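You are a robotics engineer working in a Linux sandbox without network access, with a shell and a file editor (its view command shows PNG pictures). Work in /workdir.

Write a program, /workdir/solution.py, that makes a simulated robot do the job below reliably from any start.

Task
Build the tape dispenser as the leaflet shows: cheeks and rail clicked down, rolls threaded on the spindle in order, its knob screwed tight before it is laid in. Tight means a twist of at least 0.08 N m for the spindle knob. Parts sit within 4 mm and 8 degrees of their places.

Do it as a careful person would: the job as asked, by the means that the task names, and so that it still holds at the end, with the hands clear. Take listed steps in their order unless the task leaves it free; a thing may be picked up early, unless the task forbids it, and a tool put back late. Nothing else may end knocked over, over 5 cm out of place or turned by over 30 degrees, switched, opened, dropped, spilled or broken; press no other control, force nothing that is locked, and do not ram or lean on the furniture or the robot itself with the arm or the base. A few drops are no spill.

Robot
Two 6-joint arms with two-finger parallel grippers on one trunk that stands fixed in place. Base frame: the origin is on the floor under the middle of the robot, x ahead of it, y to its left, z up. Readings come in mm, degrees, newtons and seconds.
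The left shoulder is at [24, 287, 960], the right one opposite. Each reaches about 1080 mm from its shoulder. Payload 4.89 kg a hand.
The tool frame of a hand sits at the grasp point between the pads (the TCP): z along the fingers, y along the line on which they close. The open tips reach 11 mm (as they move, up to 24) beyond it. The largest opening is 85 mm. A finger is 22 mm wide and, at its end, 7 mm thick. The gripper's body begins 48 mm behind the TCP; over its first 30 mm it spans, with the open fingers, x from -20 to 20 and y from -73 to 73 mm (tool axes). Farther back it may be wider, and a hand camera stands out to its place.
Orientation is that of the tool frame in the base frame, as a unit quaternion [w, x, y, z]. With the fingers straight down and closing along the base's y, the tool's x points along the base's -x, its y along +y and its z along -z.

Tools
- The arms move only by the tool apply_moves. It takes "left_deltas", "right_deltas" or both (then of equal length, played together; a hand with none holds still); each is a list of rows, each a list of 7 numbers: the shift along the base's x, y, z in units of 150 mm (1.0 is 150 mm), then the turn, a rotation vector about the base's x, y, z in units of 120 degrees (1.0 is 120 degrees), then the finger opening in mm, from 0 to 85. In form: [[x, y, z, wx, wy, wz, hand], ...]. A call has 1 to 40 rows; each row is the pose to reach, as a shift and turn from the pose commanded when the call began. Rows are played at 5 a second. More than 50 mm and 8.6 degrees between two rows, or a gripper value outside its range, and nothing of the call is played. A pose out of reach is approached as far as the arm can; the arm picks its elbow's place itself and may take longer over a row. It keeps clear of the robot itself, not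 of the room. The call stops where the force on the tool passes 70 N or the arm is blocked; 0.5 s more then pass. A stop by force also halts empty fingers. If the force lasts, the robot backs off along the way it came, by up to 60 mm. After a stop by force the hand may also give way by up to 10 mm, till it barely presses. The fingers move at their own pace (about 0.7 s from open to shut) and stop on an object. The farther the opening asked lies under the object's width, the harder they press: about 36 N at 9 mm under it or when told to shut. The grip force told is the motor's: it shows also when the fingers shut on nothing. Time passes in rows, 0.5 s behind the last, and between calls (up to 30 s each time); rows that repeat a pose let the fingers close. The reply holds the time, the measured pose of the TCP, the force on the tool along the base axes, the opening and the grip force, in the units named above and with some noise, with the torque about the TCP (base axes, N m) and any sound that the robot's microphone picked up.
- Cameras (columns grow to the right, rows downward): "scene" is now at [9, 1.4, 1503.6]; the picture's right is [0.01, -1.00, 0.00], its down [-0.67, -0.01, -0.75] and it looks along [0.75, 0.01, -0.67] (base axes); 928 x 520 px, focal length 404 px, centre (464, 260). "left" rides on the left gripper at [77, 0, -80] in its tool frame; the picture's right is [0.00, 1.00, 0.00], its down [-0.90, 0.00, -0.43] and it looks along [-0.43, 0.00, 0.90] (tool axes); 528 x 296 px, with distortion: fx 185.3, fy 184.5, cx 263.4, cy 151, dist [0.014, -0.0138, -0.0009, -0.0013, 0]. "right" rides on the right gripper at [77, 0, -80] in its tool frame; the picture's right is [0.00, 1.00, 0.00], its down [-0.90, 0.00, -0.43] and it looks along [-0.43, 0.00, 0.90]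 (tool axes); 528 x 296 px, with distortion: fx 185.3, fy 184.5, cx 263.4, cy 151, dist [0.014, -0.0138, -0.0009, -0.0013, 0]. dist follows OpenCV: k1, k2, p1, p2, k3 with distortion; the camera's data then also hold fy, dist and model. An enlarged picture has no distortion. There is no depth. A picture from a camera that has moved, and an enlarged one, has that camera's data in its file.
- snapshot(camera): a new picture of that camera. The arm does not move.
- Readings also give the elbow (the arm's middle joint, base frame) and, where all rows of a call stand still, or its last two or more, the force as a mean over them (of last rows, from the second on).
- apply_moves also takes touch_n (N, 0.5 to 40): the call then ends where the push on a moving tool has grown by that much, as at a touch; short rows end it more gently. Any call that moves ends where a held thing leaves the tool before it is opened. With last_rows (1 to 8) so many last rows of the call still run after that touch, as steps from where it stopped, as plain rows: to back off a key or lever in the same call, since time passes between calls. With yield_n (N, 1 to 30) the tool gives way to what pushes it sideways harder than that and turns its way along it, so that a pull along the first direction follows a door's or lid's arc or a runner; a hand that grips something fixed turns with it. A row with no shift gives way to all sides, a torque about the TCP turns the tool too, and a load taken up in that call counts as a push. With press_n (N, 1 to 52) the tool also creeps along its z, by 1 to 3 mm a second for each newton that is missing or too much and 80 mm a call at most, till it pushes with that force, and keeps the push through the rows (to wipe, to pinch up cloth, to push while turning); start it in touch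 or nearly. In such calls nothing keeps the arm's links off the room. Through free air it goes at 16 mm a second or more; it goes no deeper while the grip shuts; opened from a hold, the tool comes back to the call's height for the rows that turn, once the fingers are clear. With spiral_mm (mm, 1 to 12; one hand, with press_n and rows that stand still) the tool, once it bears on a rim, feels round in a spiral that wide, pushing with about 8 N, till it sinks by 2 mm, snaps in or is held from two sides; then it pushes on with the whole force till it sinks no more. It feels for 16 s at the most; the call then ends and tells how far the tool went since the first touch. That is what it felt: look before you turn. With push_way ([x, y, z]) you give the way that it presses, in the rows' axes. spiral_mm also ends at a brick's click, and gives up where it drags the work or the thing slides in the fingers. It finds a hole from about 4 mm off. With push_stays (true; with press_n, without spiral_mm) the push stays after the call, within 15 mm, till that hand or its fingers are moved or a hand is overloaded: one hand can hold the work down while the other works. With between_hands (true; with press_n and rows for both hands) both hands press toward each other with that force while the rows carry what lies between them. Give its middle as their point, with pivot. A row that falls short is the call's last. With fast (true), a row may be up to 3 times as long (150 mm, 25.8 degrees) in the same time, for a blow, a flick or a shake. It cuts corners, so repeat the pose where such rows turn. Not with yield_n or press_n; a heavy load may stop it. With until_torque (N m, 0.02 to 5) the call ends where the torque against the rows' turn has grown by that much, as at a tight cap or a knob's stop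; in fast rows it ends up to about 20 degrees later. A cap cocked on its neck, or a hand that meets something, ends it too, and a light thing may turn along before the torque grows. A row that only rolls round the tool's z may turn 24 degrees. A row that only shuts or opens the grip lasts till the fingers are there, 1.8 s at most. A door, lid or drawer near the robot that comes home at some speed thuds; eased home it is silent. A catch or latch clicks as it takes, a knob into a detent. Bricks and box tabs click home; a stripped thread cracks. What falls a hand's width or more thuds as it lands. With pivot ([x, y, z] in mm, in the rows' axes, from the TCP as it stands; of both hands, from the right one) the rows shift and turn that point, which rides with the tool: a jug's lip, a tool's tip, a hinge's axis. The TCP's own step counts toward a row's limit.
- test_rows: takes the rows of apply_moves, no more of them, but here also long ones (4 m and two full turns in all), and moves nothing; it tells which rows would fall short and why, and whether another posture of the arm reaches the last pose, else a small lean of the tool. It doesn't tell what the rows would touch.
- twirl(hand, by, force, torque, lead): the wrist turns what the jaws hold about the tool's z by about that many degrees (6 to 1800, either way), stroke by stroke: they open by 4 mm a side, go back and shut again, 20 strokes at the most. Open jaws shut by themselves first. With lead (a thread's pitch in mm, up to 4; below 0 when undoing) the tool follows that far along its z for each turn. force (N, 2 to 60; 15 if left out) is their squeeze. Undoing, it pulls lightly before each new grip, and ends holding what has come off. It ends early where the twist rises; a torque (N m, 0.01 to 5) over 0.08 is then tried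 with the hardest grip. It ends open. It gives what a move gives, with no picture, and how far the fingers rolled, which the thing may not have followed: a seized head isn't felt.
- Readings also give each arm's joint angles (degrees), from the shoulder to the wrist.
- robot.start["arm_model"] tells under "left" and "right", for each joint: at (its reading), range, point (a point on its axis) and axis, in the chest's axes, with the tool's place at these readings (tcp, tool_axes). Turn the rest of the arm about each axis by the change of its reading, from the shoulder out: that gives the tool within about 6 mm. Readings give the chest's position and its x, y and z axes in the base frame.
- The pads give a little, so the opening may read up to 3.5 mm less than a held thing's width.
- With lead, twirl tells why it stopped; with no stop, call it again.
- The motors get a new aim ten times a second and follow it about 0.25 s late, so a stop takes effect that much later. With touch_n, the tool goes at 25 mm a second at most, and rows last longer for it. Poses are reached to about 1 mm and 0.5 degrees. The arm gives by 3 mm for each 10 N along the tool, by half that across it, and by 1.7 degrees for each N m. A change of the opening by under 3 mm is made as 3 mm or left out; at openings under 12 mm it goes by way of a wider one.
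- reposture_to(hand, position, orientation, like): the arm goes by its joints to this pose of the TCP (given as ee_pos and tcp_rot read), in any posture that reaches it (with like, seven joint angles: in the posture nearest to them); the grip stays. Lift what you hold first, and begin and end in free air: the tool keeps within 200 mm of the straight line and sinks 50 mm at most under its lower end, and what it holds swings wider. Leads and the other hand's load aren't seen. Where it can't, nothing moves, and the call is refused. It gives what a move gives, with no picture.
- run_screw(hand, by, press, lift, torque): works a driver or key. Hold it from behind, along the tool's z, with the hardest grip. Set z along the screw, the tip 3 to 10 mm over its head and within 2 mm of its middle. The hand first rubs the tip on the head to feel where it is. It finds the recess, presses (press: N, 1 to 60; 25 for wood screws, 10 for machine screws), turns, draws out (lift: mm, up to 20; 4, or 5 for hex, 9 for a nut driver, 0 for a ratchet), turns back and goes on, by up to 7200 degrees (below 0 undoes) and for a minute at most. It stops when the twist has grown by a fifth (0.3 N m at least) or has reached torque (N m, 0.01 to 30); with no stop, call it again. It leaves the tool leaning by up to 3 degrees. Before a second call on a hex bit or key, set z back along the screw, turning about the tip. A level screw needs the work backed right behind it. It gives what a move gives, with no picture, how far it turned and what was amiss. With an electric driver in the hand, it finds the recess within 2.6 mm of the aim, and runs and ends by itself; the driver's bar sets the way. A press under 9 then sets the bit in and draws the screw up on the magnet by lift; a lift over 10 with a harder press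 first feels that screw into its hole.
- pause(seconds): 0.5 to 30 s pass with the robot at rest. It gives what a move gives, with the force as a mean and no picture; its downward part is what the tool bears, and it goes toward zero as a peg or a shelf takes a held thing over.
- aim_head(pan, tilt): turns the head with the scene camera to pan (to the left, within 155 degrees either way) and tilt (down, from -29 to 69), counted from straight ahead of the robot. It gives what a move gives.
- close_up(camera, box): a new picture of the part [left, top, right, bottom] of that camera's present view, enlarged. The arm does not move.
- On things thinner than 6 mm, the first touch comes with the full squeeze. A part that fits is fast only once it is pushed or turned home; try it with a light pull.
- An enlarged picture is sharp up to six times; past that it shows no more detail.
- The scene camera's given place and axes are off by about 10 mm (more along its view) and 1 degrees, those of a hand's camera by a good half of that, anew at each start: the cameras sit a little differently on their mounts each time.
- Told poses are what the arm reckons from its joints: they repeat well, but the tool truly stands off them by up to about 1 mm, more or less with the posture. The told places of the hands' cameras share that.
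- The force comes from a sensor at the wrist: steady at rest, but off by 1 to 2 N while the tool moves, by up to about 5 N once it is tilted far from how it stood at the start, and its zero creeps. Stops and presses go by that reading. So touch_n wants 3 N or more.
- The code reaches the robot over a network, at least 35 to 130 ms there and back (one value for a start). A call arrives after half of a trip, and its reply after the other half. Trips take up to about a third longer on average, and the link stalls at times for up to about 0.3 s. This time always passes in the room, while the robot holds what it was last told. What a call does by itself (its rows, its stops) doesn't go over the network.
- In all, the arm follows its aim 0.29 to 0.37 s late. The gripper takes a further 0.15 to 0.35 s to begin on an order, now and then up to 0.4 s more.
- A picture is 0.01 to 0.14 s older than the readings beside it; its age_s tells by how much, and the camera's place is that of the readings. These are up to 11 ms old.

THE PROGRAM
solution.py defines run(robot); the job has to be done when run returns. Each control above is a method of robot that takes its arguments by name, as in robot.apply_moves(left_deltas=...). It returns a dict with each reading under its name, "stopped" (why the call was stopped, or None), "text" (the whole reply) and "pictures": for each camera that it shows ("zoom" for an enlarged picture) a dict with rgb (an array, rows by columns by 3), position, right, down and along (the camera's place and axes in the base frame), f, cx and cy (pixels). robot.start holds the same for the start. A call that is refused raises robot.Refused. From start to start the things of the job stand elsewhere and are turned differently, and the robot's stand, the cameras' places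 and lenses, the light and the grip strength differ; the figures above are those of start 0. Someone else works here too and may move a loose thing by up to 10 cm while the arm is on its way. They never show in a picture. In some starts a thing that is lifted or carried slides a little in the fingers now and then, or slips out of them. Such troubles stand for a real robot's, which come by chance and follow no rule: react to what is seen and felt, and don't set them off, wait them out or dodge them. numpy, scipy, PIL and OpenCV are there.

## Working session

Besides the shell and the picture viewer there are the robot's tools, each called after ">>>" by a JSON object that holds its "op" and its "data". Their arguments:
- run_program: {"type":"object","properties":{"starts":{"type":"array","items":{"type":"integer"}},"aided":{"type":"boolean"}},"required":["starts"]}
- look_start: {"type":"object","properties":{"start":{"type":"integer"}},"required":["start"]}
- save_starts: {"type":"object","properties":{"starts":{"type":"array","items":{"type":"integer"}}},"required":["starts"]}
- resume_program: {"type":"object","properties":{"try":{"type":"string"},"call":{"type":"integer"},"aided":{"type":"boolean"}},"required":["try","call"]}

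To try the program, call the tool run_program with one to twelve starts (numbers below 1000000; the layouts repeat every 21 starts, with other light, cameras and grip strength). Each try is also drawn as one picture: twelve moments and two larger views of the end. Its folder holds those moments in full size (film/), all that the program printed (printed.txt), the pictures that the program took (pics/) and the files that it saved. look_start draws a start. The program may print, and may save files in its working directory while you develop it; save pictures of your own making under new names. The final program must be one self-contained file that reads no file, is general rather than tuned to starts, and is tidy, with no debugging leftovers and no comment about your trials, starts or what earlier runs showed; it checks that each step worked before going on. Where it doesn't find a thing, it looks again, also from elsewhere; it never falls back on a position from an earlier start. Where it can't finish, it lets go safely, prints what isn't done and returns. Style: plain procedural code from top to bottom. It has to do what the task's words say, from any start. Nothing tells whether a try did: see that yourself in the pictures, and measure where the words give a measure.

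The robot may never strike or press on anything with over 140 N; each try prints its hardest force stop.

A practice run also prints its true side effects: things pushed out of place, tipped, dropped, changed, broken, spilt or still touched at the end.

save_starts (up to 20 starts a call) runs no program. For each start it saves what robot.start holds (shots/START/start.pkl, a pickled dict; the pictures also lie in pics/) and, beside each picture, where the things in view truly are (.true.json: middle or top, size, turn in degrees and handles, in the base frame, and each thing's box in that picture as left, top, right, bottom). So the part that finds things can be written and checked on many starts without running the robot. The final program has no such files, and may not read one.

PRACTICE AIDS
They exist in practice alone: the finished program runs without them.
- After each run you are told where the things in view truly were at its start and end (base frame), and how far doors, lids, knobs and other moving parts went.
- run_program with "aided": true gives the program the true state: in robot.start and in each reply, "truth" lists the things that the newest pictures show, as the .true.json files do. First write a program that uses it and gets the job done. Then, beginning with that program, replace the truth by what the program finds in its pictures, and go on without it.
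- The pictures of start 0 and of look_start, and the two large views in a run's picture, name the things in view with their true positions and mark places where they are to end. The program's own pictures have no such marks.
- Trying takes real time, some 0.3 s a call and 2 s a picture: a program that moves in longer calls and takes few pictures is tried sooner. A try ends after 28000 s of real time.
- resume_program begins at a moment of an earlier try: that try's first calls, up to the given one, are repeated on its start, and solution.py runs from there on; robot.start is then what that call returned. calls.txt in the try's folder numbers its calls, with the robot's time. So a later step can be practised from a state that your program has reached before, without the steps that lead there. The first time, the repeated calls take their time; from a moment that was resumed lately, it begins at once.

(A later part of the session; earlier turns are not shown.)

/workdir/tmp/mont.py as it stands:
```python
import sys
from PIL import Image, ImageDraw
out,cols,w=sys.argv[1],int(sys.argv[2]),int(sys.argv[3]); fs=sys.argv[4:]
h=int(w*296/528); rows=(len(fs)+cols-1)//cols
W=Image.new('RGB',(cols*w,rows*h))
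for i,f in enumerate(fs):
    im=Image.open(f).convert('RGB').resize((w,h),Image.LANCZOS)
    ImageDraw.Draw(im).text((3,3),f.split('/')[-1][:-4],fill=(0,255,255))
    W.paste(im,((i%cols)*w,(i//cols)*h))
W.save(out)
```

```bash
cd /workdir && cat src/60_look.py
```

```text
# ---------------------------------------------------------------- finding things

DOWN = turn(Y, 180)
SURE, PLAIN = 0.2, 0.27


def overview(job):
    return as_view(job, "scene", job.robot.snapshot(camera="scene")["pictures"]["scene"])


def find_desk(job):
    """Finds roughly how the table stands, with the leaflets on it and the wall behind it."""
    spots = grid((400, 1300), (-700, 900), 20, TABLE_HEIGHT)
    finds = search(job, overview(job), "desk", [turn(Z, yaw) for yaw in range(-75, 76, 3)], spots, 20, 1)
    if not finds:
        raise Setback("no table is in sight")
    job.things = {name: finds[0].pose @ stand for name, stand in FURNITURE.items()}


def fit_furniture(job, view, close_ups):
    """Settles where the table ends, and where on it the leaflets stand."""
    for name, depth in (("table", 54), (LEAFLETS[0], 18), (LEAFLETS[1], 18)):
        rough = job.things["table"] @ FURNITURE[name]
        rests = [shift(*-rough[:3, 3]) @ rough @ turn(Z, yaw) for yaw in range(-4, 5)]
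        for found in search(job, view, name, rests, place(rough, grid((-depth, depth), (-120, 120), 6)), 6, 1):
            rough = found.pose
        job.things[name] = fit(job, [view, *close_ups], name, rough, 12).pose
    job.things["wall"] = job.things["table"]


def table_pictures(job):
    """Close-ups from the head, each with the spots on its third of the table."""
    pictures = []
    for middle in (-460, 0, 460):
        corners = list(product((-330, 300), (middle - 300, middle + 300), (0, 60)))
        view = close_up(job, "scene", place(job.things["table"], corners))
        pictures.append((view, place(job.things["table"], grid((-320, 300), (middle - 240, middle + 240), 4))))
    return pictures


def paleness(job, view, base, offsets):
    """For each peg of the base, the greatest brightness at some offsets from its foot."""
    points = place(base, np.array([(x, y, BASE_TOP) for x, y in PEGS])[:, None] + offsets)
    return sample(smoothed(view, 0.7), project(view, eye_of(job, view), points)[0]).mean(2).max(1)


def right_way_round(job, views, base):
    """The base's outline suits two poses; in the true one the pale pegs show against its dark top."""
    return max((base, base @ turn(Z, 180)),
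               key=lambda way: sum(paleness(job, view, way, [rise * Z]).sum() for view in views for rise in (5, 8)))


def credit(job, view, name, pose):
    """How far a find is believed, from 0 to 1: not if it is off the table, all but hidden, or a base without pegs."""
    inner = probes(kind_of(name), pose, eye_of(job, view))[2]
    belief = ramp(in_sight(job, view, name, pose, inner).sum(), 0, 0.6 * len(inner) + 1)
    if name == "base" and CHEEKS[0] in job.loose:
        pegs, top = [paleness(job, view, right_way_round(job, [view], pose), offsets)
                     for offsets in (grid((-2, 2), (-3, 3), 2, 7), [(-9, 0, 3), (9, 0, 3)])]
        belief *= ramp(np.median(pegs - top), -0.1, 0.25)
    return belief * (inset_of(place(inverse(job.things["table"]) @ pose, middle_of(kind_of(name)))) > 0)


def resting_finds(job, name, pictures, toppled=False):
    """Places on the table where pictures, each given with the spots to try, may show a part; the likeliest first."""
    rests, finds = resting_poses(kind_of(name), toppled), []
    for view, spots in pictures if rests else []:
        spots = likely_spots(job, view, name, spots, place(rests[0], middle_of(kind_of(name)))[2] + 4)
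        for found in search(job, view, name, rests, spots, 4, 4):
            found.merit *= credit(job, view, name, found.pose)
            finds.append(found)
    return sorted(finds, key=lambda found: -found.merit)


def spots_round(point, radius, height):
    spots = grid((-radius, radius), (-radius, radius), 4)
    return spots[np.linalg.norm(spots, axis=1) <= radius] + [*point[:2], height]


def centre_of(job, name):
    return place(job.things[name], middle_of(kind_of(name)))


def map_clutter(job, view):
    """Maps whatever else stands on the table, as far as its outline in the picture could reach.
    A later picture only takes away from the map."""
    saturation = colours(job, view)[1]
    contrast = np.linalg.norm(np.gradient(smoothed(view, 1.0), axis=(0, 1)), axis=(0, 3))
    odd = ((saturation > 0.3) | (contrast > 0.12)) & (inset_of(on_table(job, view)) > 25)
    odd = ndimage.binary_opening(ndimage.binary_closing(odd & ~covered(job, view, 9)), iterations=2)
    odd = ndimage.binary_dilation(odd, iterations=2) | blocked_by_robot(job, view)
    cells = np.moveaxis(np.indices((100, 175, 30)), 0, -1) * CLUTTER_CELL + CLUTTER_CORNER
    pixels = project(view, eye_of(job, view), place(job.things["table"], cells))[0]
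    taken = sample(odd.astype(np.float32), pixels.reshape(100, -1, 2)).reshape(cells.shape[:3]) > 0.5
    taken = np.logical_and.accumulate(taken & (inset_of(cells) > 25) & (cells[..., 2] < 125), axis=2)
    if job.clutter is not None:
        taken &= job.clutter < 0
    job.clutter = (ndimage.distance_transform_edt(~taken) - 0.5) * CLUTTER_CELL if taken.any() else None


def looking_poses(point, distances, pitches):
    """Tool poses from which the hand's camera sees a point clear of the fingers."""
    return np.array([shift(*point) @ turn(Z, yaw) @ turn(Y, pitch) @ DOWN @ shift(-15, 0, -distance)
                     for yaw, pitch, distance in product(range(0, 360, 15), pitches, distances)])


def go_and_look(job, points, rate, distances=(170, 240, 320)):
    """Takes the empty hand that can best see some points there, and returns a picture of them or None.
    `rate` tells how good a view would be, below zero for useless."""
    poses, options = looking_poses(points.mean(0), distances, range(-60, 61, 15)), []
    for hand in [hand for hand in HANDS if not job.load[hand]]:
        joints = joints_for(hand, poses)
        effort = np.abs(joints - joints_for(hand, job.tool[hand])).sum(1) / 3000
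        easy = [index for index in np.argsort(effort) if joint_room(joints[index]) > 8]
        easy = np.array(easy, int)[clearance(job, hand, poses[easy], 85) > 45]
        for index in easy[::len(easy) // 40 + 1]:
            worth = rate(whole_view(supposing(job, tool={hand: poses[index]}), hand))
            options += [(worth - effort[index] + waver(job), hand, poses[index])] if worth > 0 else []
    if not options:
        return None
    _, hand, pose = max(options, key=lambda option: option[0])
    if not job.load[OTHER[hand]]:
        park(job, OTHER[hand])
    travel(job, hand, pose)
    return close_up(job, hand, points)


def find_again(job, name, view, radius, twist):
    """Looks for a thing near its known place, turned by at most `twist`; None if it isn't there."""
    pose, middle = job.things[name], centre_of(job, name) * [1, 1, 0]
    unmoved = appraise(job, view, name, pose, 4)
    if not unmoved.sightings:
        return unmoved
    rests = [turn(Z, yaw) @ shift(*-middle) @ pose for yaw in np.arange(-twist, twist + 1, 5)]
    finds = [unmoved] + search(job, view, name, rests, spots_round(middle, radius, 0), 4, 2)
    found = max(finds, key=lambda find: (find.merit + find.support / 4)
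                * (1 + 0.35 * np.exp(-(apart(find.pose, pose)[0] * 4 / max(radius, 24)) ** 2)))
    trace("again", name, view.camera, round(found.support, 2), round(found.merit, 2))
    return found if found.support > 0.4 or found.support > 0.27 and found.merit > SURE / 2 else None


def blended(job, view, name, seen):
    """Weighs the pose in which a picture shows a thing against the one that it was thought to have.
    A picture tells little along its line of sight, and the less, the flatter it looks."""
    pose, before = job.things[name], centre_of(job, name)
    ray = unit(before - eye_of(job, view)[:3, 3])
    ways = unit([ray * [1, 1, 0], np.cross(Z, ray)])
    move = ways @ (place(seen, middle_of(kind_of(name))) - before)
    blur = 0.5 / np.array([max(abs(ray[2]), 0.15), 1]) ** 3
    doubt = 2 * (1 + (np.sum(move ** 2 / (2 + blur)) / 8) ** 2)
    shares = doubt / (doubt + blur)
    spin = turn(step_between(pose, seen)[1], shares.mean())
    trace("look", name, np.round(move, 1), np.round(shares, 2))
    return shift(*before + (shares * move) @ ways) @ spin @ shift(*-before) @ pose


def find_in(job, view, name):
    """Corrects a thing's place by a picture, and returns by how much. After a big jump it is searched for anew.
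    A lying cheek is nearly square, so it is tried in every turn."""
    kind, pose, before = kind_of(name), job.things[name], centre_of(job, name)
    twist = 0 if SHAPES[kind][0].round and abs(pose[2, 2]) > 0.9 else 180 if kind == "cheek" and pose[2, 1] > 0.9 else 5
    found = find_again(job, name, view, 24, twist)
    keep(job, name, view, pose, found.pose if found else pose)
    if found:
        job.things[name] = blended(job, view, name, found.pose)
    moved = np.linalg.norm(centre_of(job, name) - before)
    if not found or moved > 19 or twist and apart(pose, found.pose)[1] > 25:
        job.last_seen[name] = centre_of(job, name)
        raise Setback(f"the {name} is not where it was")
    return moved


def look_again(job, hand, name):
    """After a setback the thing has just been checked on, so its faint outline in the right place will do."""
    view = picture_of(job, hand, kind_of(name), job.things[name], 20)
    if job.setbacks and not find_again(job, name, view, 24, 0):
        if fit(job, [view], name, job.things[name], 4).support > 0.2:
            return 0.0
    return find_in(job, view, name)


def check_on(job, name):
    """Makes sure from close by that a thing is where it is thought to be, and the bare base the right way round."""
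    view = go_and_look(job, points_round(centre_of(job, name), 110), lambda view: share_in_sight(job, view, name) - 0.2)
    if view:
        park(job, view.camera)
    find_in(job, view or picture_of(job, "scene", kind_of(name), job.things[name], 20), name)
    if view and name == "base" and CHEEKS[0] in job.loose and CHEEKS[0] not in job.seats:
        job.things[name] = right_way_round(job, [view], job.things[name])


def rail_holes_down(job):
    """Looks at one of the rail's two narrow sides, and turns its pose so that the holes are on its underside."""
    pose = job.things["rail"]
    flip = shift(z=24) @ turn(Y, 180)
    sides = [pose, pose @ flip]
    line = along_line((-45, 0, -0.1), (45, 0, -0.1), 0.5)

    def sight(view, side):
        facing = unit(side[:3, 3] - eye_of(job, view)[:3, 3]) @ side[:3, 2]
        return min(facing, 0.7) * in_sight(job, view, "rail", pose, place(side, line[::8])).mean() - 0.25

    view = go_and_look(job, points_round(centre_of(job, "rail"), 65),
                       lambda view: max(sight(view, side) for side in sides), (110, 170, 250))
    if view is None:
        return False
    side = max(sides, key=lambda side: sight(view, side))
    find_in(job, view, "rail")
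    side = job.things["rail"] @ inverse(pose) @ side
    job.things["rail"] = side if shows_holes(job, view, side) else side @ flip
    park(job, view.camera)
    return True


def shows_holes(job, view, side):
    """Whether the underside of the rail, in a given pose, has two narrow dark spots as far apart as its pegs."""
    spots = grid((-54, 54), (-2, 2), 1, -0.1)
    pixels = project(view, eye_of(job, view), place(side, spots))[0]
    brightness = sample(view.rgb, pixels.reshape(5, -1, 2)).sum(2) + 10
    brightness = ndimage.uniform_filter(brightness, 3)
    darkness = (brightness / ndimage.grey_closing(brightness, (1, 11))).min(0)
    trace("holes", np.round(np.min(np.maximum(darkness[:-60], darkness[60:])), 2))
    return np.maximum(darkness[:-60], darkness[60:]).min() < 0.72


def adjust_cameras(job, sightings, views, widths):
    """Finds how the cameras sit on their mounts, together with the places of the things that they saw and with how
    far the arm stood off its told pose in each of the hands' views. `sightings` holds pairs of a thing's name and its
    edges in one picture; a sighting that misses by more than the width of a round counts for little in that round."""
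    cameras, names = list(job.mounts), sorted({name for name, _ in sightings})
    leeway = np.array([30, 30, 5] * len(names) + [6, 6, 8, 0.7, 0.7, 0.7] * len(cameras)
                      + [0.8, 0.8, 0.8, 0.13, 0.13, 0.13] * len(views))

    def unpack(values):
        moves, sixes = values[:3 * len(names)].reshape(-1, 3), values[3 * len(names):].reshape(-1, 6)
        return ({name: shift(x, y) @ job.things[name] @ turn(job.things[name][2, :3], yaw)
                 for name, (x, y, yaw) in zip(names, moves)},
                {camera: job.mounts[camera] @ nudge(six) for camera, six in zip(cameras, sixes)},
                {id(view): view.told @ nudge(six) for view, six in zip(views, sixes[len(cameras):])})

    def misses(values):
        poses, mounts, stands = unpack(values)
        parts = []
        for name, found in sightings:
            eye = stands.get(id(found.view), found.view.told) @ mounts[found.view.camera]
            moved = project(found.view, eye, place(poses[name], found.local))[0] - found.pixels
            parts.append(((moved * found.normals).sum(1) - found.aim) * found.trust / np.hypot(found.scale, 1.7))
        return parts

    def weighted(values, weights):
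        return np.concatenate([values / leeway] + [weight * miss for weight, miss in zip(weights, misses(values))])

    values = np.zeros(len(leeway))
    for width in widths:
        weights = [np.sqrt(200 / len(miss)) / (1 + np.mean(miss ** 2) / width ** 2) for miss in misses(values)]
        values = least_squares(weighted, values, loss="soft_l1", x_scale=leeway, max_nfev=6, args=[weights]).x
    poses, job.mounts, _ = unpack(values)
    job.things.update(poses)
    for _, found in sightings:
        found.view.maps.clear()


def calibrate(job, sightings):
    """Looks at a few parts from several sides with each hand, to learn how the three cameras sit."""
    parts = [name for name in PARTS if name in job.things]
    middle = np.median([centre_of(job, name) for name in parts], 0)
    targets = sorted([name for name in parts if name not in ("knob", "roll pink")],
                     key=lambda name: np.linalg.norm(centre_of(job, name) - middle))[:4]
    marks = np.array([centre_of(job, name) + 70 * way for name in targets for way in (X, -X, Y, -Y)])
    views = []
    for hand in HANDS:
        poses = np.concatenate([looking_poses(middle - [back, 0, 0], (200, 260), (-30, 0, 30)) for back in (0, 90)])
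        poses = poses[(poses[:, 2, 3] > TABLE_HEIGHT + 190) & (joint_room(joints_for(hand, poses)) > 10)]
        poses = poses[clearance(job, hand, poses, 85) > 60]
        if len(poses) < 4:
            raise Setback(f"the {hand} hand finds no places to look from")
        chosen = [poses[apart(poses, DOWN)[1].argmin()]]
        while len(chosen) < 4:
            chosen.append(poses[np.min([apart(poses, pose)[1] for pose in chosen], 0).argmax()])
        for pose in chosen[:1] + sorted(chosen[1:], key=lambda pose: -abs(joints_for(hand, pose)[0, 5])):
            travel(job, hand, pose)
            views.append(close_up(job, hand, marks))
        park(job, hand)
    for radius, widths in ((60, (12, 6, 3, 1.5, 0.7)), (8, (1.5, 0.7, 0.4))):
        close = []
        for view, name in product(views, [name for name in PARTS if name in job.things]):
            if in_picture(view, project(view, eye_of(job, view), centre_of(job, name))[0], 20):
                found = find_again(job, name, view, radius, 0)
                if found:
                    close += [(name, edges) for edges in fit(job, [view], name, found.pose, 4, UPRIGHT).sightings]
        trace(len(close))
        adjust_cameras(job, sightings + close, views, widths)


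def share_in_sight(job, view, name, focus=None):
    """How much of the side that a thing turns to the camera is not hidden. What is near a focus counts most."""
    edges = probes(kind_of(name), job.things[name], eye_of(job, view))[0]
    weights = None if focus is None else np.exp(-np.linalg.norm(edges - focus, axis=1) / 30)
    return np.average(in_sight(job, view, name, job.things[name], edges), weights=weights)


def points_round(point, radius):
    return np.vstack([point + ring(radius, height, radius) for height in (0, 40)])


def any_finds(job, name, view, spots):
    """How a picture may show a part that was dropped: on the table, over its seat, or askew on something else.
    Each pose comes with the changes that it allows and with a weight."""
    flat = resting_finds(job, name, [(view, spots)])[:2] + resting_finds(job, name, [(view, spots)], True)[:2]
    finds = [(found, FLAT, 1.15) for found in flat]
    host, seat = job.seats.get(name, (None, None))
    if host in job.things:
        poses = [raised(job.things[host] @ seat, rise) for rise in range(0, 111, 10)]
        over = [appraise(job, view, name, pose, 7, RISING) for pose in poses]
        finds.append((max(over, key=lambda found: found.merit), FREE, 1.1))
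    if name != "base":
        askew = search(job, view, name, askew_poses(kind_of(name)), stray_spots(job, view, name, spots), 5, 16, FREE)
        finds += [(found, FREE, 1.0) for found in askew[:6]]
    return [find for find in finds if find[0].merit > SURE / 2]


def has_room(job, name, pose):
    """Whether a part could be at a pose: resting on something, and not in the place of another thing. A part that
    lies as it is handed out may itself have been taken for clutter."""
    kind, others = kind_of(name), without(job, [name])
    if abs(pose[2, :3] @ RESTS[kind][0][0][2, :3]) > 0.999:
        others.clutter = None
    room = room_at(others, place(pose, skin(kind, 9.0)[0]), ("table", "wall"))
    rise = lowest_of(kind, pose) - TABLE_HEIGHT
    return rise > -4 and min(rise, room.min()) < 6 and np.mean(room < -1.5) < 0.15


def identify(job, name, view, spots):
    """Looks for a part in a hand's picture, however it lies, and makes sure of it from a second side."""
    finds = any_finds(job, name, view, spots)
    if not finds:
        return
    likeliest = max(finds, key=lambda find: find[0].merit * find[2])[0].pose
    trial, middle = supposing(job, things={name: likeliest}), place(likeliest, middle_of(kind_of(name)))

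    def novelty(other):
        sides = np.linalg.norm(unit(other.told[:3, 3] - middle) - unit(view.told[:3, 3] - middle))
        return min(sides, 0.7) * share_in_sight(trial, other, name) - np.linalg.norm(other.told[:3, 3] - middle) / 3000

    views = [view, go_and_look(job, points_round(middle, 60 + size_of(kind_of(name)) / 2), novelty)]
    views, most = [view for view in views if view], SURE * 0.8
    for first, freedom, weight in finds:
        ray = view.told[:3, 3] - place(first.pose, middle_of(kind_of(name)))
        starts = [shift(*rise * ray / ray[2]) @ first.pose for rise in ((0, 9, 18, 27) if freedom is FREE else [0])]
        found = max([fit(job, views, name, start, 10, freedom) for start in starts], key=lambda found: found.support)
        found = fit(job, views, name, found.pose, 4, freedom)
        merit = weight * found.support * np.mean([colour_merit(job, view, name, found.pose) for view in views])
        merit *= max(credit(job, view, name, found.pose) for view in views)
        trace("candidate", name, weight, round(found.support, 2), round(merit, 2), np.round(place(found.pose, middle_of(kind_of(name)))), np.round(found.pose[2, :3], 2))
        if merit > most and has_room(job, name, found.pose):
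            pose, most = plainest(kind_of(name), found.pose), merit
            job.things[name] = right_way_round(job, views, pose) if name == "base" else pose
    keep(job, name, views[0], likeliest, job.things.get(name, likeliest), views[1:])


def hunt(job, name, leads):
    """Looks for a part with the hands' cameras: at some leads, then all over the table. The hands keep above it."""
    table, seen = job.things["table"], []
    middle = np.median([centre_of(job, other) for other in PARTS if other in job.things] + leads, 0)
    points = place(table, grid((-220, 20), (-500, 100), 200))
    for point in [*leads, *leads[:1], *points[np.argsort(np.linalg.norm(points - middle, axis=1))]]:
        spots = spots_round(point, 150, TABLE_HEIGHT)
        unseen = spots[inset_of(place(inverse(table), spots)) > 0][::40] + 12 * Z
        for view in seen:
            unseen = unseen[~in_sight(job, view, "table", table, unseen)]
        job.headroom = bounds_of(kind_of(name))[1, 2]
        view = len(unseen) > 3 and go_and_look(job, points_round(point, 150),
                                               lambda view: in_sight(job, view, "table", table, unseen).mean())
        if view:
            seen.append(view)
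            identify(job, name, view, spots)
        if name in job.things:
            break
    for hand in HANDS:
        park(job, hand)
    job.headroom = 0.0


def retrieve(job, name, pictures):
    """Finds a part whose place isn't known. One that was dropped, or missed from close by, may lie in any way."""
    finds = resting_finds(job, name, pictures)[:1]
    if finds and finds[0].merit > PLAIN and name not in job.last_seen:
        views = [edges.view for edges in finds[0].sightings]
        job.things[name] = right_way_round(job, views, finds[0].pose) if name == "base" else finds[0].pose
    else:
        finds = sorted(finds + resting_finds(job, name, pictures, True)[:1], key=lambda found: -found.merit)
        leads = [place(found.pose, middle_of(kind_of(name))) for found in finds if found.merit > SURE]
        leads.insert(int(bool(finds) and finds[0].merit > PLAIN), job.last_seen.get(name))
        hunt(job, name, [np.append(lead[:2], TABLE_HEIGHT) for lead in leads if lead is not None])
    trace("found", name, name in job.things and np.round(job.things[name][:3, 3]), finds and round(finds[0].merit, 2))
    if name in job.things:
        job.last_seen.pop(name, None)
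        map_clutter(job, overview(job))


def take_stock(job):
    """Checks from the head that the loose parts lie where they were, and looks for those that don't."""
    for hand in HANDS:
        park(job, hand)
    pictures, job.headroom = table_pictures(job), 0.0
    for name in job.last_seen:
        job.things.pop(name, None)
    for name in list(job.last_seen):
        retrieve(job, name, pictures)
    for name in [name for name in job.loose if name in job.things]:
        view = max([view for view, _ in pictures], key=lambda view: share_in_sight(job, view, name))
        found = find_again(job, name, view, 4, 0)
        if (not found or apart(found.pose, job.things[name])[0] > 8) and share_in_sight(job, view, name) > 0.7:
            trace("gone", name)
            del job.things[name]
    for name in job.loose:
        if name not in job.things and name not in job.last_seen:
            retrieve(job, name, pictures)


def survey(job):
    """Finds all that the job needs, and learns how the cameras sit."""
    job.things, job.clutter, job.mounts = {}, None, {camera: np.eye(4) for camera in PICTURE_SIZE}
    for hand in HANDS:
        follow(job, hand, arc(hand, job.tool[hand], arm_at(hand, PARKED)[0][0], None), 45.0)
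    find_desk(job)
    for hand in HANDS:
        park(job, hand)
    sightings, pictures = [], table_pictures(job)
    for name in PARTS:
        found = next(iter(resting_finds(job, name, pictures)), None)
        trace(name, found and '%.2f/%.2f' % (found.support, found.merit))
        if found and (found.merit > SURE or found.merit > SURE / 2 and found.support > 0.3):
            if name == "base":
                view = found.sightings[0].view
                found = fit(job, [view], name, right_way_round(job, [view], found.pose), 3)
            job.things[name] = found.pose
            sightings += [(name, edges) for edges in found.sightings]
    calibrate(job, sightings)
    view = overview(job)
    fit_furniture(job, view, [picture for picture, _ in pictures])
    map_clutter(job, view)
    for name in [name for name in PARTS if name not in job.things]:
        retrieve(job, name, pictures)
```

```bash
cd /workdir && P=runs/049_start505/pics && python tmp/mont.py tmp/m.png 3 520 $P/036_scene.png $P/039_zoom.png $P/043_zoom.png $P/138_zoom.png $P/139_zoom.png $P/142_zoom.png $P/146_zoom.png $P/154_zoom.png $P/162_zoom.png; cat $P/142_zoom.json | tr -d '\n ' | cut -c1-400
```

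```text
{"position":[479.7,-233.0,955.4],"right":[-0.4944,0.8693,-0.0011],"down":[0.2869,0.1644,0.9438],"along":[0.8204,0.4663,-0.3308],"f":928.3,"cx":234.8,"cy":424.6,"age_s":0.116}
```

View /workdir/tmp/m.png

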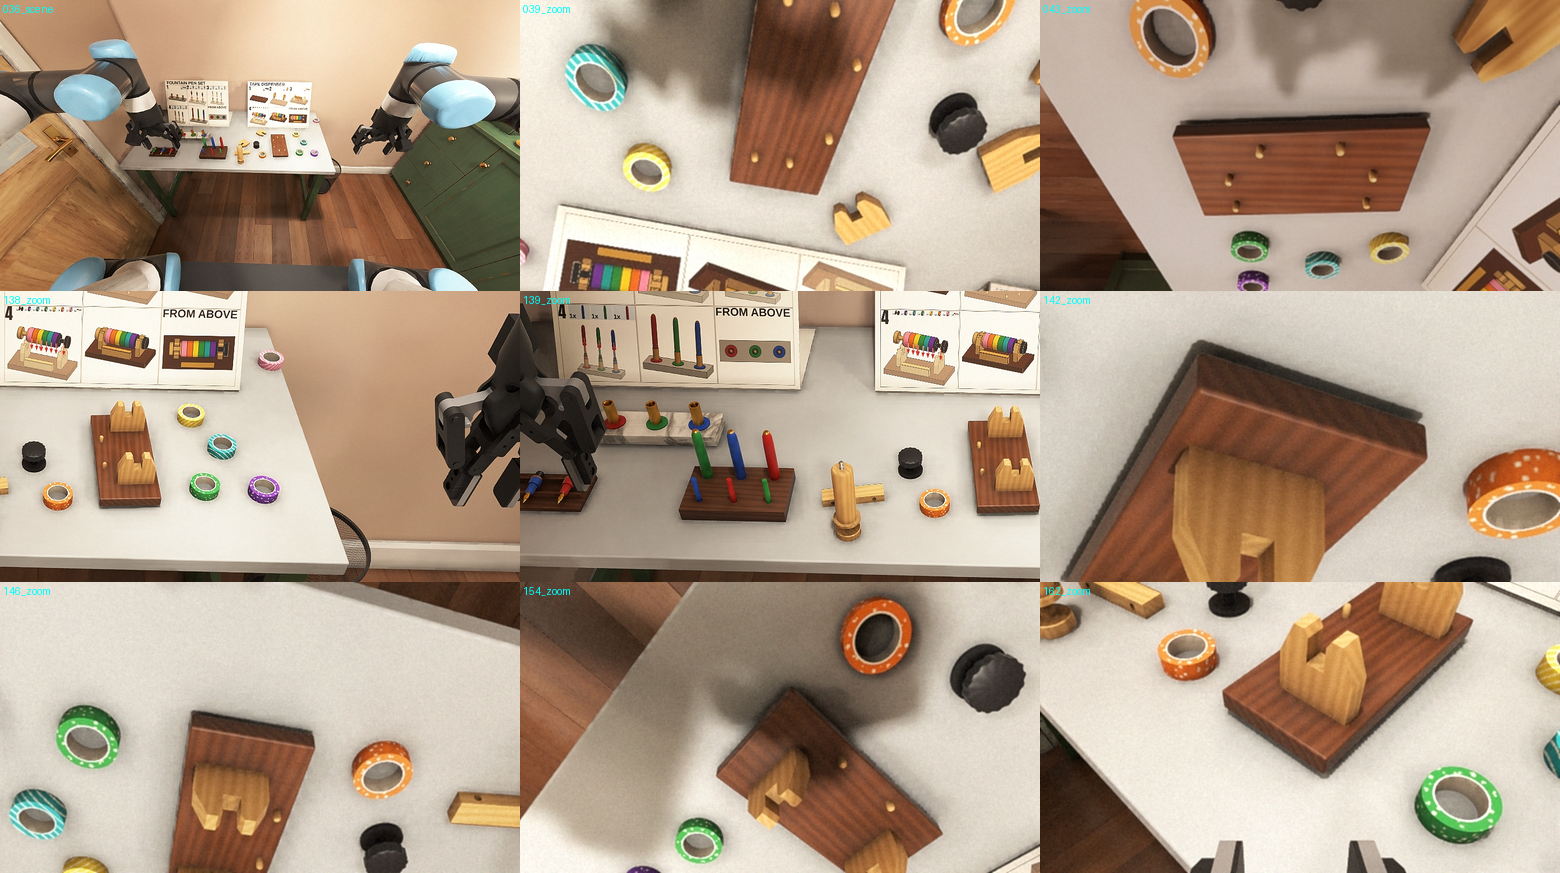

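```bash
cd /workdir && cat src/55_search.py; cat tmp/v3.py | head -70; cat tmp/st.py
```

```text
# ---------------------------------------------------------------- searching a picture for a thing

# hue, its spread and the least saturation
WOOD = (36, 11, 0.22)
ANY_COLOUR = (0, 180, 0.15)
TINTS = {"base": (17, 8, 0.3), "roll pink": (340, 22, 0.1), "roll orange": (26, 9, 0.25), "roll yellow": (49, 9, 0.2),
         "roll green": (112, 24, 0.15), "roll teal": (174, 20, 0.15), "roll purple": (282, 22, 0.15)}


def blocked_by_robot(job, view):
    if "robot" not in view.maps:
        mask = np.zeros(view.rgb.shape[:2], np.uint8)
        pixels, depths = project(view, eye_of(job, view), view.balls[:, :3])
        for pixel, depth, radius in zip(pixels, depths, view.balls[:, 3]):
            if depth > radius + 25:
                cv2.circle(mask, np.round(pixel).astype(int).tolist(), int(radius * view.f / depth + 1), 1, -1)
        view.maps["robot"] = mask > 0
    return view.maps["robot"]


def edge_field(job, view, blur):
    """Per pixel, how surely an edge runs close by, as a vector at twice the angle of the edge's normal."""
    key = ("edges", round(blur))
    if key not in view.maps:
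        blur = max(key[1], 1)
        fine = max(0.7, blur / 3)
        dy, dx = np.gradient(smoothed(view, fine), axis=(0, 1))
        tensor = np.dstack([(dx * dx - dy * dy).sum(2), (2 * dx * dy).sum(2), (dx * dx + dy * dy).sum(2)])
        tensor[blocked_by_robot(job, view)] = 0
        tensor = cv2.GaussianBlur(tensor, (0, 0), blur)
        view.maps[key] = tensor[..., :2] / (tensor[..., 2:] + 0.006 / (fine * blur))
    return view.maps[key]


def on_table(job, view, height=0.0):
    """Per pixel, where its ray meets the level of the table, in the table's frame."""
    eye = inverse(job.things["table"]) @ eye_of(job, view)
    rows, columns = np.indices(view.rgb.shape[:2], np.float32)
    rays = np.dstack([(columns - view.centre[0]) / view.f, (rows - view.centre[1]) / view.f, np.ones_like(rows)])
    rays = rays @ eye[:3, :3].T
    return eye[:3, 3] + rays * ((height - eye[2, 3]) / np.minimum(rays[..., 2:], -1e-3))


def inset_of(points):
    """For points in the table's frame: how far they are within its edges."""
    return (bounds_of("table")[1, :2] - np.abs(points[..., :2])).min(-1)


def colours(job, view):
    """Hue, saturation and brightness, with the bare table taken as white."""
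    if "colours" not in view.maps:
        rgb = cv2.GaussianBlur(view.rgb, (0, 0), 1.0) + 4
        white = np.full(3, np.percentile(rgb, 90))
        if "table" in job.things:
            top = rgb[(inset_of(on_table(job, view)) > 20) & ~blocked_by_robot(job, view)][::7]
            if len(top) > 500:
                greyness = top.min(1) / top.max(1)
                white = np.median(top[greyness >= np.percentile(greyness, 60)], 0)
        view.maps["colours"] = cv2.split(cv2.cvtColor((rgb / white).astype(np.float32), cv2.COLOR_RGB2HSV))
    return view.maps["colours"]


def ramp(values, none, full):
    return np.clip((values - none) / (full - none), 0, 1)


def hue_gap(hue, other):
    return np.abs((hue - other + 180) % 360 - 180)


def likeness(job, view, name):
    """Per pixel, how well its colour suits a thing, from 0 to 1."""
    if name not in view.maps:
        hue, saturation, brightness = colours(job, view)
        if kind_of(name) in ("desk", "table", "leaflet"):
            like = ramp(saturation, 0.4, 0.1) * ramp(brightness, 0.1, 0.25)
        elif name == "knob":
            like = ramp(brightness, 0.65, 0.3) * ramp(saturation, 0.5, 0.35)
        else:
            middle, spread, least = TINTS.get(name, WOOD)
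            like = ramp(hue_gap(hue, middle), 2 * spread, spread) * ramp(saturation, least / 2.5, least)
        view.maps[name] = np.where(blocked_by_robot(job, view), 0.3, like).astype(np.float32)
    return view.maps[name]


def probes(kind, pose, eye):
    """Where to test a picture for a thing: points on its visible edges with their directions, points that
    show its colour, and points just beside its outline."""
    size = size_of(kind)
    local, ways = edges_of(kind, pose, eye, max(6.0, size / 22))
    edges, ways = place(pose, local), ways @ pose[:3, :3].T
    seen = ~hidden_by(kind, pose, eye, edges)
    edges, ways = edges[seen], ways[seen]
    points, coloured = skin(kind, max(7.0, size // 12))
    inner = place(pose, np.random.default_rng(0).permutation(points[coloured])[:120])
    aside = max(5.0, size / 25) * unit(np.cross(ways, edges - eye[:3, 3]))
    outer = np.vstack([edges + aside, edges - aside])
    outer = outer[~hidden_by(kind, pose, eye, outer + size * unit(outer - eye[:3, 3]))]
    return edges, ways, inner[~hidden_by(kind, pose, eye, inner)], outer


def sample_moved(image, view, eye, points, moves):
    """An image's values at some points, with a row for each move of them all; zero beyond the picture."""
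    lens = eye[:3, :3] @ np.array([[view.f, 0, 0], [0, view.f, 0], [*view.centre, 1]])
    x, y, z = np.float32(moves @ lens).T[:, :, None] + np.float32((points - eye[:3, 3]) @ lens).T[:, None]
    z = np.maximum(z, 1)
    return cv2.remap(image, x / z, y / z, cv2.INTER_LINEAR)


def rate_poses(job, view, name, rests, spots, grain):
    """Rates each resting pose at each spot by the edges and colours that the picture shows there."""
    kind, eye = kind_of(name), eye_of(job, view)
    distance = np.median(project(view, eye, spots)[1])
    field, like = edge_field(job, view, 0.6 * grain * view.f / distance), likeness(job, view, name)
    ratings = np.zeros((len(spots), len(rests)))
    span = max(150, distance / 3, size_of(kind))
    groups = np.unique((spots - spots.min(0)) // span, axis=0, return_inverse=True)[1].ravel()
    for group in range(groups.max() + 1):
        centre = spots[groups == group].mean(0)
        moves = spots[groups == group] - centre
        for index, rest in enumerate(rests):
            edges, ways, inner, outer = probes(kind, shift(*centre) @ rest, eye)
            if min(len(edges), len(inner), len(outer)) == 0:
                continue
            dx, dy = unit(project(view, eye, edges + ways)[0] - project(view, eye, edges)[0]).T
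            wanted = np.column_stack([dy * dy - dx * dx, -2 * dx * dy]).ravel() / len(edges)
            agreement = np.einsum("ij,j", sample_moved(field, view, eye, edges, moves).reshape(len(moves), -1),
                                  np.float32(wanted))
            inner, outer = [sample_moved(like, view, eye, points, moves).mean(1) for points in (inner, outer)]
            ratings[groups == group, index] = agreement + 0.7 * (inner - outer)
    return ratings


def colour_merit(job, view, name, pose):
    """How much more a thing's place shows its colour than the picture around it does; middling if it is hidden.
    Glare on the thing counts little. The spindle is known by the rolls that are on it."""
    eye, tallies = eye_of(job, view), np.array([[0.7, 2.0], [0.0, 2.0]])
    rolls = {roll: pose @ job.seats[roll][1] for roll in ROLLS if name == "spindle" and roll not in job.loose}
    for piece, at in (rolls or {name: pose}).items():
        for tally, points, glare in zip(tallies, probes(kind_of(piece), at, eye)[2:], (0.8, 0.0)):
            pixels = project(view, eye, points[in_sight(job, view, name, pose, points)])[0][None]
            if pixels.size:
                weights = 1 - glare * ramp(sample(view.rgb, pixels).min(2), 205, 230)
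                tally += np.sum(weights * sample(likeness(job, view, piece), pixels)), weights.sum()
    inner, outer = tallies[:, 0] / tallies[:, 1]
    return max(inner - 0.7 * outer, 0.0)


def appraise(job, view, name, pose, reach, freedom=FLAT):
    found = fit(job, [view], name, pose, reach, freedom)
    found.merit = found.support * colour_merit(job, view, name, found.pose)
    return found


def search(job, view, name, rests, spots, grain, count, freedom=FLAT):
    """Fits a thing at the few best rated places; the best fit comes first."""
    finds = []
    ratings = rate_poses(job, view, name, rests, spots, grain) if len(spots) else np.zeros((1, 1))
    while len(finds) < count and ratings.max() > 0.25:
        spot, rest = np.unravel_index(ratings.argmax(), ratings.shape)
        finds.append(appraise(job, view, name, shift(*spots[spot]) @ rests[rest], 1.5 * grain, freedom))
        alike = apart(np.array(rests), rests[rest])[1] < 25
        ratings[np.ix_(np.linalg.norm(spots - spots[spot], axis=1) < 5 * grain, alike)] = 0
    return sorted(finds, key=lambda found: -found.merit)


def grid(xs, ys, step, height=0.0):
    xs, ys = np.meshgrid(np.arange(xs[0], xs[1] + 1, step), np.arange(ys[0], ys[1] + 1, step))
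    return np.column_stack([xs.ravel(), ys.ravel(), np.full(xs.size, height)])


def settled(kind, way):
    """A thing turned a given way, resting on a level surface with its middle over the origin."""
    return shift(*-place(way, middle_of(kind))[:2], -lowest_of(kind, way)) @ way


def resting_poses(kind, toppled):
    """The poses in which a thing can rest: as it is handed out, or all others."""
    step = int(np.clip(800 / size_of(kind), 5, 15))
    return [turn(Z, yaw) @ settled(kind, way) for way, span in (RESTS[kind][1:] if toppled else RESTS[kind][:1])
            for yaw in range(0, span, step)]


def askew_poses(kind):
    """Poses all round, for a thing that has come to rest on or against another one."""
    turns = Rotation.random(300 if SHAPES[kind][0].round else 1500, 0).as_rotvec(degrees=True)
    return [settled(kind, way) for way in map(turn, turns) if kind != "roll" or way[2, 2] > 0]


def covered(job, view, margin, but=()):
    """The pixels that known things cover, each grown by a margin; some solids may be left out."""
    eye, mask = eye_of(job, view), np.zeros(view.rgb.shape[:2], np.uint8)
    for name, pose in job.things.items():
        for solid in SHAPES[kind_of(name)] if name not in ("table", "wall") else []:
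            corners = place(pose @ solid.frame, list(product(*zip(solid.low - margin, solid.high + margin))))
            pixels, depths = project(view, eye, corners)
            if depths.min() > 20 and not any(solid is other for other in but):
                cv2.fillConvexPoly(mask, cv2.convexHull(np.round(pixels).astype(np.int32)), 1)
    return mask > 0


def colour_at(job, view, like, spots, rise):
    """How much of a colour shows round each spot, at some height; none for spots off the picture or the table."""
    pixels, depths = project(view, eye_of(job, view), spots + rise * Z)
    window = int(44 * view.f / np.median(depths)) | 1
    valid = in_picture(view, pixels) & (inset_of(place(inverse(job.things["table"]), spots)) > -35)
    return sample(cv2.blur(like, (window, window)), pixels[:, None])[:, 0] * valid


def likely_spots(job, view, name, spots, rise):
    """The spots that are not taken by another thing, and where a thing's colour shows."""
    spots = spots[colour_at(job, view, likeness(job, view, name), spots, rise) > 0.1]
    for other, pose in job.things.items():
        if other not in (name, "table", "wall"):
            spots = spots[distance_to(kind_of(other), pose, spots + 8 * Z) > 5]
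    return spots


def stray_spots(job, view, name, spots):
    """The spots with the most of a thing's colour that no known thing accounts for."""
    like = likeness(job, view, name) * ~covered(job, view, 0, SHAPES["base"][:2]) * ~blocked_by_robot(job, view)
    amount = colour_at(job, view, like, spots, 15)
    return spots[np.argsort(-amount)[:min(np.sum(amount > 0.08), 250)]]
import sys; sys.path.insert(0,'/workdir/dev')
from off import *
import core_old as old
rng=np.random.default_rng(1); tt=[0,0]; tot=np.zeros(2); n=0
for run in ('022_start19','023_start19'):
  job=loadjob(run); job.load={h:None for h in HANDS}; tb=job.things['table']
  for k,(name,views,p0,p1,sh) in enumerate(job.log):
    if abs(p1[2,3]-tb[2,3])>9 and name!='x' and np.abs(p1[2,3]-p0[2,3])>1e-6: continue
    SHAPES.update(sh); old.SHAPES.update(sh)
    for f in (skin,bounds_of,old.skin,old.bounds_of): f.cache_clear()
    job.things={'table':tb,name:p0}; res=[[],[]]
    for t in range(5):
        d=rng.uniform(-4,4,2)*(t>0); st=shift(*d)@p0
        for i,F in enumerate((old.fit,fit)):
            t0=time.time(); f=F(job,views,name,st,6); tt[i]+=time.time()-t0
            res[i].append((f.support,*(mid(name,f.pose)-mid(name,p0))[:2]))
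    res=np.array(res); best=res.reshape(-1,3)[res[...,0].argmax()]
    bad=(np.linalg.norm(res[...,1:]-best[1:],axis=2)>0.8).sum(1); tot+=bad; n+=5
    if bad.any(): print(run[:3],k,name,np.round(best,2),bad,np.round(res[...,0].mean(1),2))
print(tot,n,tt)
import sys,glob,re,collections
T=collections.defaultdict(list)
for pat in sys.argv[1:]:
  for f in sorted(glob.glob(f'/workdir/runs/{pat}*/trace.txt')):
    cur=None; run=f.split('/')[-2].replace('_start','s')
    for l in open(f):
        w=l.split()
        if len(w)<2: continue
        if w[1]=='move': cur='put'
        elif w[1] in('cheek','rail','roll','knob','lay') and ('left' in w or 'right' in w): cur=w[1]
        elif w[1]=='touch': T[cur].append((float(w[3]),run,w[0]))
for k,v in T.items():
    lim={'knob':9.5,'lay':5}.get(k,7)
    print(k,len(v),'odd:',[(a,r,c) for a,r,c in v if not -6.5<a<lim])
```

```bash
cd /workdir && cat dev/off.py; ls dev; cat tmp/lay.py | head -30; ls runs | wc -l; ls runs | tail -42 | tr '\n' ' '; nproc; sed -n 1,75p src/50_vision.py
```

```text
import sys,json,glob,pickle,time
sys.path.insert(0,'/workdir/dev'); sys.path.insert(0,'/workdir/tmp')
from core import *
def blank():
    return SimpleNamespace(tool={h:arm_at(h,PARKED)[0][0] for h in HANDS},opening={h:85. for h in HANDS},asked={h:85. for h in HANDS},
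        load={h:None for h in HANDS},things={},clutter=None,loose=list(PARTS),seats={},setbacks=0,headroom=0.,girth=0.,cramped=False,mounts={c:np.eye(4) for c in ('scene','left','right')})
def loadpic(f):
    f=f[:-4] if f.endswith('.png') else f
    c=json.load(open(f+'.json')); c['rgb']=cv2.imread(f+'.png')[:,:,::-1].copy(); return c
def draw(job,view,name,pose,im=None,col=(0,255,0),spacing=None,k=1):
    if im is None: im=cv2.resize(view.rgb.astype(np.uint8)[:,:,::-1].copy(),None,fx=k,fy=k,interpolation=cv2.INTER_CUBIC)
    kind=kind_of(name); eye=eye_of(job,view)
    l,_=edges_of(kind,pose,eye,spacing or max(1.5,np.ptp(bounds_of(kind),axis=0).max()/100)); P=place(pose,l); P=P[in_sight(job,view,name,pose,P)]
    for u in project(view,eye,P)[0]:
        u=(u+.5)*k-.5
        cv2.circle(im,(int(round(u[0]*8)),int(round(u[1]*8))),6,col,-1,cv2.LINE_AA,3)
    return im
def mont(ims,cols,w,out='/workdir/tmp/m.png'):
    ims=[cv2.resize(i,(w,int(w*ims[0].shape[0]/ims[0].shape[1])),interpolation=cv2.INTER_AREA) for i in ims]
    while len(ims)%cols: ims.append(ims[0]*0)
    cv2.imwrite(out,np.vstack([np.hstack(ims[i:i+cols]) for i in range(0,len(ims),cols)]))
def label(im,t):
    cv2.putText(im,str(t),(4,24),0,0.8,(255,255,0),2); return im
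def yaw_of(T): return np.degrees(np.arctan2(T[1,0],T[0,0]))
import lay
def true_things(s,th=None):
    th=th or pickle.load(open(f'/workdir/survey/{s}/truth.pkl','rb')); out={}; n=0
    for t in th:
        nm=t['name']; c=t['centre']; z=t['foot_top_z'][0]
        if nm=='dispenser base': out['base']=shift(c[0],c[1],z)@turn(Z,t['yaw'])
        elif nm=='tape spindle': out['spindle']=shift(c[0],c[1],z)
        elif nm=='spindle knob': out['knob']=shift(c[0],c[1],z)
        elif nm.endswith('tape roll'): out['roll '+nm.split()[0]]=shift(c[0],c[1],z)
        elif nm=='tape rail': out['rail']=shift(*c)@turn(Z,t['yaw'])@turn(X,90)@shift(0,0,-12)
        elif nm=='dispenser cheek': n+=1; out[f'cheek {n}']=shift(*c)@turn(Z,t['yaw']+90)@turn(X,90)@shift(0,0,-26)
    return out
def true_table(s):
    red=[x for x in lay.things(s) if x['name']=='red pen barrel'][0]['centre']
    return shift(red[0],red[1],740)@turn(Z,-45 if s in(3,6,13,18,19) else 0)@shift(170,-40,0)
def mid(name,T): return place(T,middle_of(kind_of(name)))
def loadjob(run,name='job.pkl'):
    j=pickle.load(open(f'/workdir/runs/{run}/{name}','rb'))
    def fix(o,seen):
        if id(o) in seen: return
        seen.add(id(o))
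        if isinstance(o,SimpleNamespace):
            if hasattr(o,'maps'): o.rgb=o.rgb.astype(np.float32); o.size=np.array(o.rgb.shape[1::-1]); vars(o).setdefault('loads',{})
            for v in vars(o).values(): fix(v,seen)
        elif isinstance(o,(list,tuple)):
            for v in o: fix(v,seen)
        elif isinstance(o,dict):
            for v in o.values(): fix(v,seen)
    vars(j).setdefault('loose',list(PARTS)); vars(j).setdefault('headroom',0.); vars(j).setdefault('girth',0.); vars(j).setdefault('knob_turns',0.); SHAPES.update(getattr(j,'shapes',{})); TINTS.update(getattr(j,'tints',{})); skin.cache_clear(); bounds_of.cache_clear()
    fix(j,set()); return j
def drawall(job,v,k=1):
    im=None
    for n,T in job.things.items():
        if n!='wall': im=draw(job,v,n,T,im,k=k,col=(0,0,255) if kind_of(n) in('table','leaflet') else (255,0,0))
    return im
base.py
core.py
core_old.py
dry.py
kin.py
off.py
par.sh
replay.py
resurvey.py
t1.py
t_cal.py
t_parts.py
t_shape.py
t_table.py
import json,glob,pickle,numpy as np
def things(s):
    th={}
    for c in ('scene','left','right'):
        for t in json.load(open(f'/workdir/shots/{s}/pics/000_{c}.true.json'))['things']:
            th[(t['name'],tuple(t['centre']))]=t
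    return list(th.values())
if __name__=='__main__':
  for s in range(20):
    st=pickle.load(open(f'shots/{s}/start.pkl','rb'))
    out=[]
    for t in sorted(things(s),key=lambda t:t['name']):
        n=t['name']
        if 'pen' in n.split() or 'ink' in n or 'nib' in n: continue
        c=t['centre']
        dl=np.hypot(c[0]-60,c[1]-420); dr=np.hypot(c[0]-60,c[1]+420)
        n=n.replace(' tape roll','').replace('dispenser ','').replace('tape ','').replace('spindle knob','knob')
        out.append(f"{n[:4]}({c[0]:.0f},{c[1]:.0f}"+(f",{t['yaw']:.0f}°" if n in('base','leaflet') else '')+f")[{min(dl,dr):.0f}{'L' if dl<dr else 'R'}]"+('' if t['foot_top_z'][0]==740 else f"z{t['foot_top_z']}"))
    print(s,st['chest position'][2],' '.join(out))
140
037_start124 037_start37 038_start109 039_start109 039_start203 039_start215 039_start228 039_start233 039_start240 040_start301 040_start302 040_start304 040_start305 040_start307 040_start309 041_start304 042_start304 043_start304 044_start304 045_start20 045_start401 045_start403 045_start408 045_start410 045_start415 046_start420 046_start423 046_start426 046_start433 046_start438 046_start439 047_start426 047_start439 048_start439 049_start505 049_start509 049_start511 049_start512 049_start514 049_start516 050_start505 051_start505 2
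# ---------------------------------------------------------------- pictures

PICTURE_SIZE = {"scene": (928, 520), "left": (528, 296), "right": (528, 296)}
# the shifts and turns that a fit may make
FLAT = np.eye(6)[:, [0, 1, 5]]
UPRIGHT = np.eye(6)[:, [0, 1, 2, 5]]
RISING = np.eye(6)[:, [2]]
FREE = np.eye(6)


def told_pose(picture):
    told, axes = shift(*picture["position"]), np.column_stack([picture[axis] for axis in ("right", "down", "along")])
    told[:3, :3] = Rotation.from_matrix(axes).as_matrix()
    return told


def whole_view(job, camera):
    """What a camera would see now: its pose and lens, and the robot and its loads in front of it."""
    lens = job.lenses[camera]
    arms = [robot_balls(hand, job.tool[hand], job.opening[hand]) for hand in HANDS]
    return SimpleNamespace(camera=camera, told=told_pose(lens) if camera == "scene" else job.tool[camera] @ HAND_CAMERA,
                           f=lens["f"], centre=np.array([lens["cx"], lens["cy"]]), size=np.array(PICTURE_SIZE[camera]),
                           balls=np.vstack([np.column_stack([middles[0], radii]) for middles, radii in arms]),
                           loads={load.name: job.tool[hand] @ load.grip for hand, load in job.load.items() if load})


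def as_view(job, camera, picture):
    view = whole_view(job, camera)
    view.told, view.f, view.centre = told_pose(picture), picture["f"], np.array([picture["cx"], picture["cy"]])
    view.rgb, view.maps = np.asarray(picture["rgb"], np.float32), {}
    view.size = np.array(view.rgb.shape[1::-1])
    return view


def eye_of(job, view):
    return view.told @ job.mounts[view.camera]


def project(view, eye, points):
    """Pixels and depths of points."""
    local = (points - eye[:3, 3]) @ eye[:3, :3]
    depth = np.maximum(local[..., 2], 1.0)
    return view.centre + view.f * local[..., :2] / depth[..., None], depth


def in_picture(view, pixels, border=2):
    return np.all((pixels > border) & (pixels < view.size - 1 - border), -1)


def sample(image, pixels):
    """An image's values at rows of pixels."""
    pixels = np.asarray(pixels, np.float32)
    return cv2.remap(image, pixels[..., 0], pixels[..., 1], cv2.INTER_LINEAR, borderMode=cv2.BORDER_REPLICATE)


def close_up(job, camera, points):
    """An enlarged picture that holds these points."""
    whole = whole_view(job, camera)
    size = whole.size
    pixels = np.clip(project(whole, eye_of(job, whole), points)[0], 0, size)
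    half = size / 2 * np.clip((np.ptp(pixels, axis=0) / size).max(), 1 / 6, 0.98)
    middle = np.clip((pixels.min(0) + pixels.max(0)) / 2, half + 1, size - half - 1)
    reply = job.robot.close_up(camera=camera, box=np.append(middle - half, middle + half).tolist())
    return as_view(job, camera, reply["pictures"]["zoom"])


def picture_of(job, camera, kind, pose, margin):
    points = place(pose, skin(kind, 9.0)[0])
    return close_up(job, camera, np.vstack([points + margin * way for way in (X, -X, Y, -Y)]))


# ---------------------------------------------------------------- fitting a shape to the edges in a picture

def edges_of(kind, pose, eye, spacing):
    """Points on a thing's edges and round outlines, with their directions, in the thing's frame."""
```

```bash
cd /workdir && cat dev/resurvey.py dev/par.sh; cat build.py; ls survey | tr '\n' ' '; ls runs/049_start505/pics/004* ; cat runs/049_start505/pics/004_scene.json | tr -d '\n ' | cut -c1-300
```

```text
"""resurvey.py RUN...: the survey again, on the pictures that a run took"""
import sys; sys.path.insert(0,'/workdir/dev')
from dry import *
class Film(Robot):
    def __init__(s,run):
        s.rows=0; s.width={h:0 for h in HANDS}
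        s.files=[f for f in sorted(glob.glob(f'/workdir/runs/{run}/pics/*.png')) if '/000_' not in f]
        s.scenes=[f for f in s.files if f.endswith('scene.png')]; s.files=[f for f in s.files if f not in s.scenes]
        pics={c:loadpic(f'/workdir/runs/{run}/pics/000_{c}') for c in PICTURE_SIZE}
        s.job=SimpleNamespace(tool={h:arm_at(h,PARKED)[0][0] for h in HANDS},asked={h:85. for h in HANDS})
        s.start=s.reply(pictures=pics)
    def snapshot(s,camera): return {'pictures':{camera:loadpic(s.scenes.pop(0) if len(s.scenes)>1 else s.scenes[0])}}
    def close_up(s,camera,box): return {'pictures':{'zoom':loadpic(s.files.pop(0))}}
def resurvey(run):
    r=Film(run); job=begin(r); r.job=job
    f=core.follow
    core.follow=lambda job,hand,path,*a,**k: job.tool.__setitem__(hand,path[-1])
    core.survey(job); core.follow=f
    return job
if __name__=='__main__':
    import cProfile,pstats
    core.trace=lambda *a: None if a[0]=='again' else print(*a,end='; ')
    p=cProfile.Profile(); p.enable(); job=resurvey(sys.argv[1]); p.disable(); print()
    pstats.Stats(p).sort_stats('cumtime').print_stats(int(sys.argv[2]))
#!/bin/bash
# par.sh script [args-before] : runs starts 0..19 on two cores
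export OMP_NUM_THREADS=1 OPENBLAS_NUM_THREADS=1
python "$@" 0 1 2 3 4 5 6 7 8 9 > /tmp/a.txt 2>&1 &
python "$@" 10 11 12 13 14 15 16 17 18 19 > /tmp/b.txt 2>&1; wait; cat /tmp/a.txt /tmp/b.txt
import sys,glob,ast
txt='\n\n\n'.join(open(f).read().strip('\n') for f in sorted(glob.glob('/workdir/src/*.py')))+'\n'
open('/workdir/dev/core.py','w').write(txt+'\n\ndef trace(*a): print(*a)\ndef keep(*a): pass\ndef say(*a): pass\ndef checkpoint(*a): pass\n')
if len(sys.argv)==1:
    lines=txt.split('\n'); drop=set()
    for n in ast.walk(ast.parse(txt)):
        if isinstance(n,ast.Expr) and isinstance(n.value,ast.Call) and getattr(n.value.func,'id','') in ('trace','keep','say','checkpoint'):
            drop|=set(range(n.lineno-1,n.end_lineno))
    txt='\n'.join(l for i,l in enumerate(lines) if i not in drop); ast.parse(txt)
for f in sys.argv[1:]:
    txt+='\n\n'+open(f).read()
open('/workdir/solution.py','w').write(txt)
print(len(txt.splitlines()),'lines')
0 1 10 11 12 13 14 15 16 17 18 19 2 3 4 5 6 7 8 9 runs/049_start505/pics/004_scene.json
runs/049_start505/pics/004_scene.png
{"position":[6.4,3.7,1499.1],"right":[0.0403,-0.9992,0.0],"down":[-0.7004,-0.0283,-0.7132],"along":[0.7126,0.0287,-0.7009],"f":319.2,"cx":464.0,"cy":260.0,"age_s":0.104}
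```

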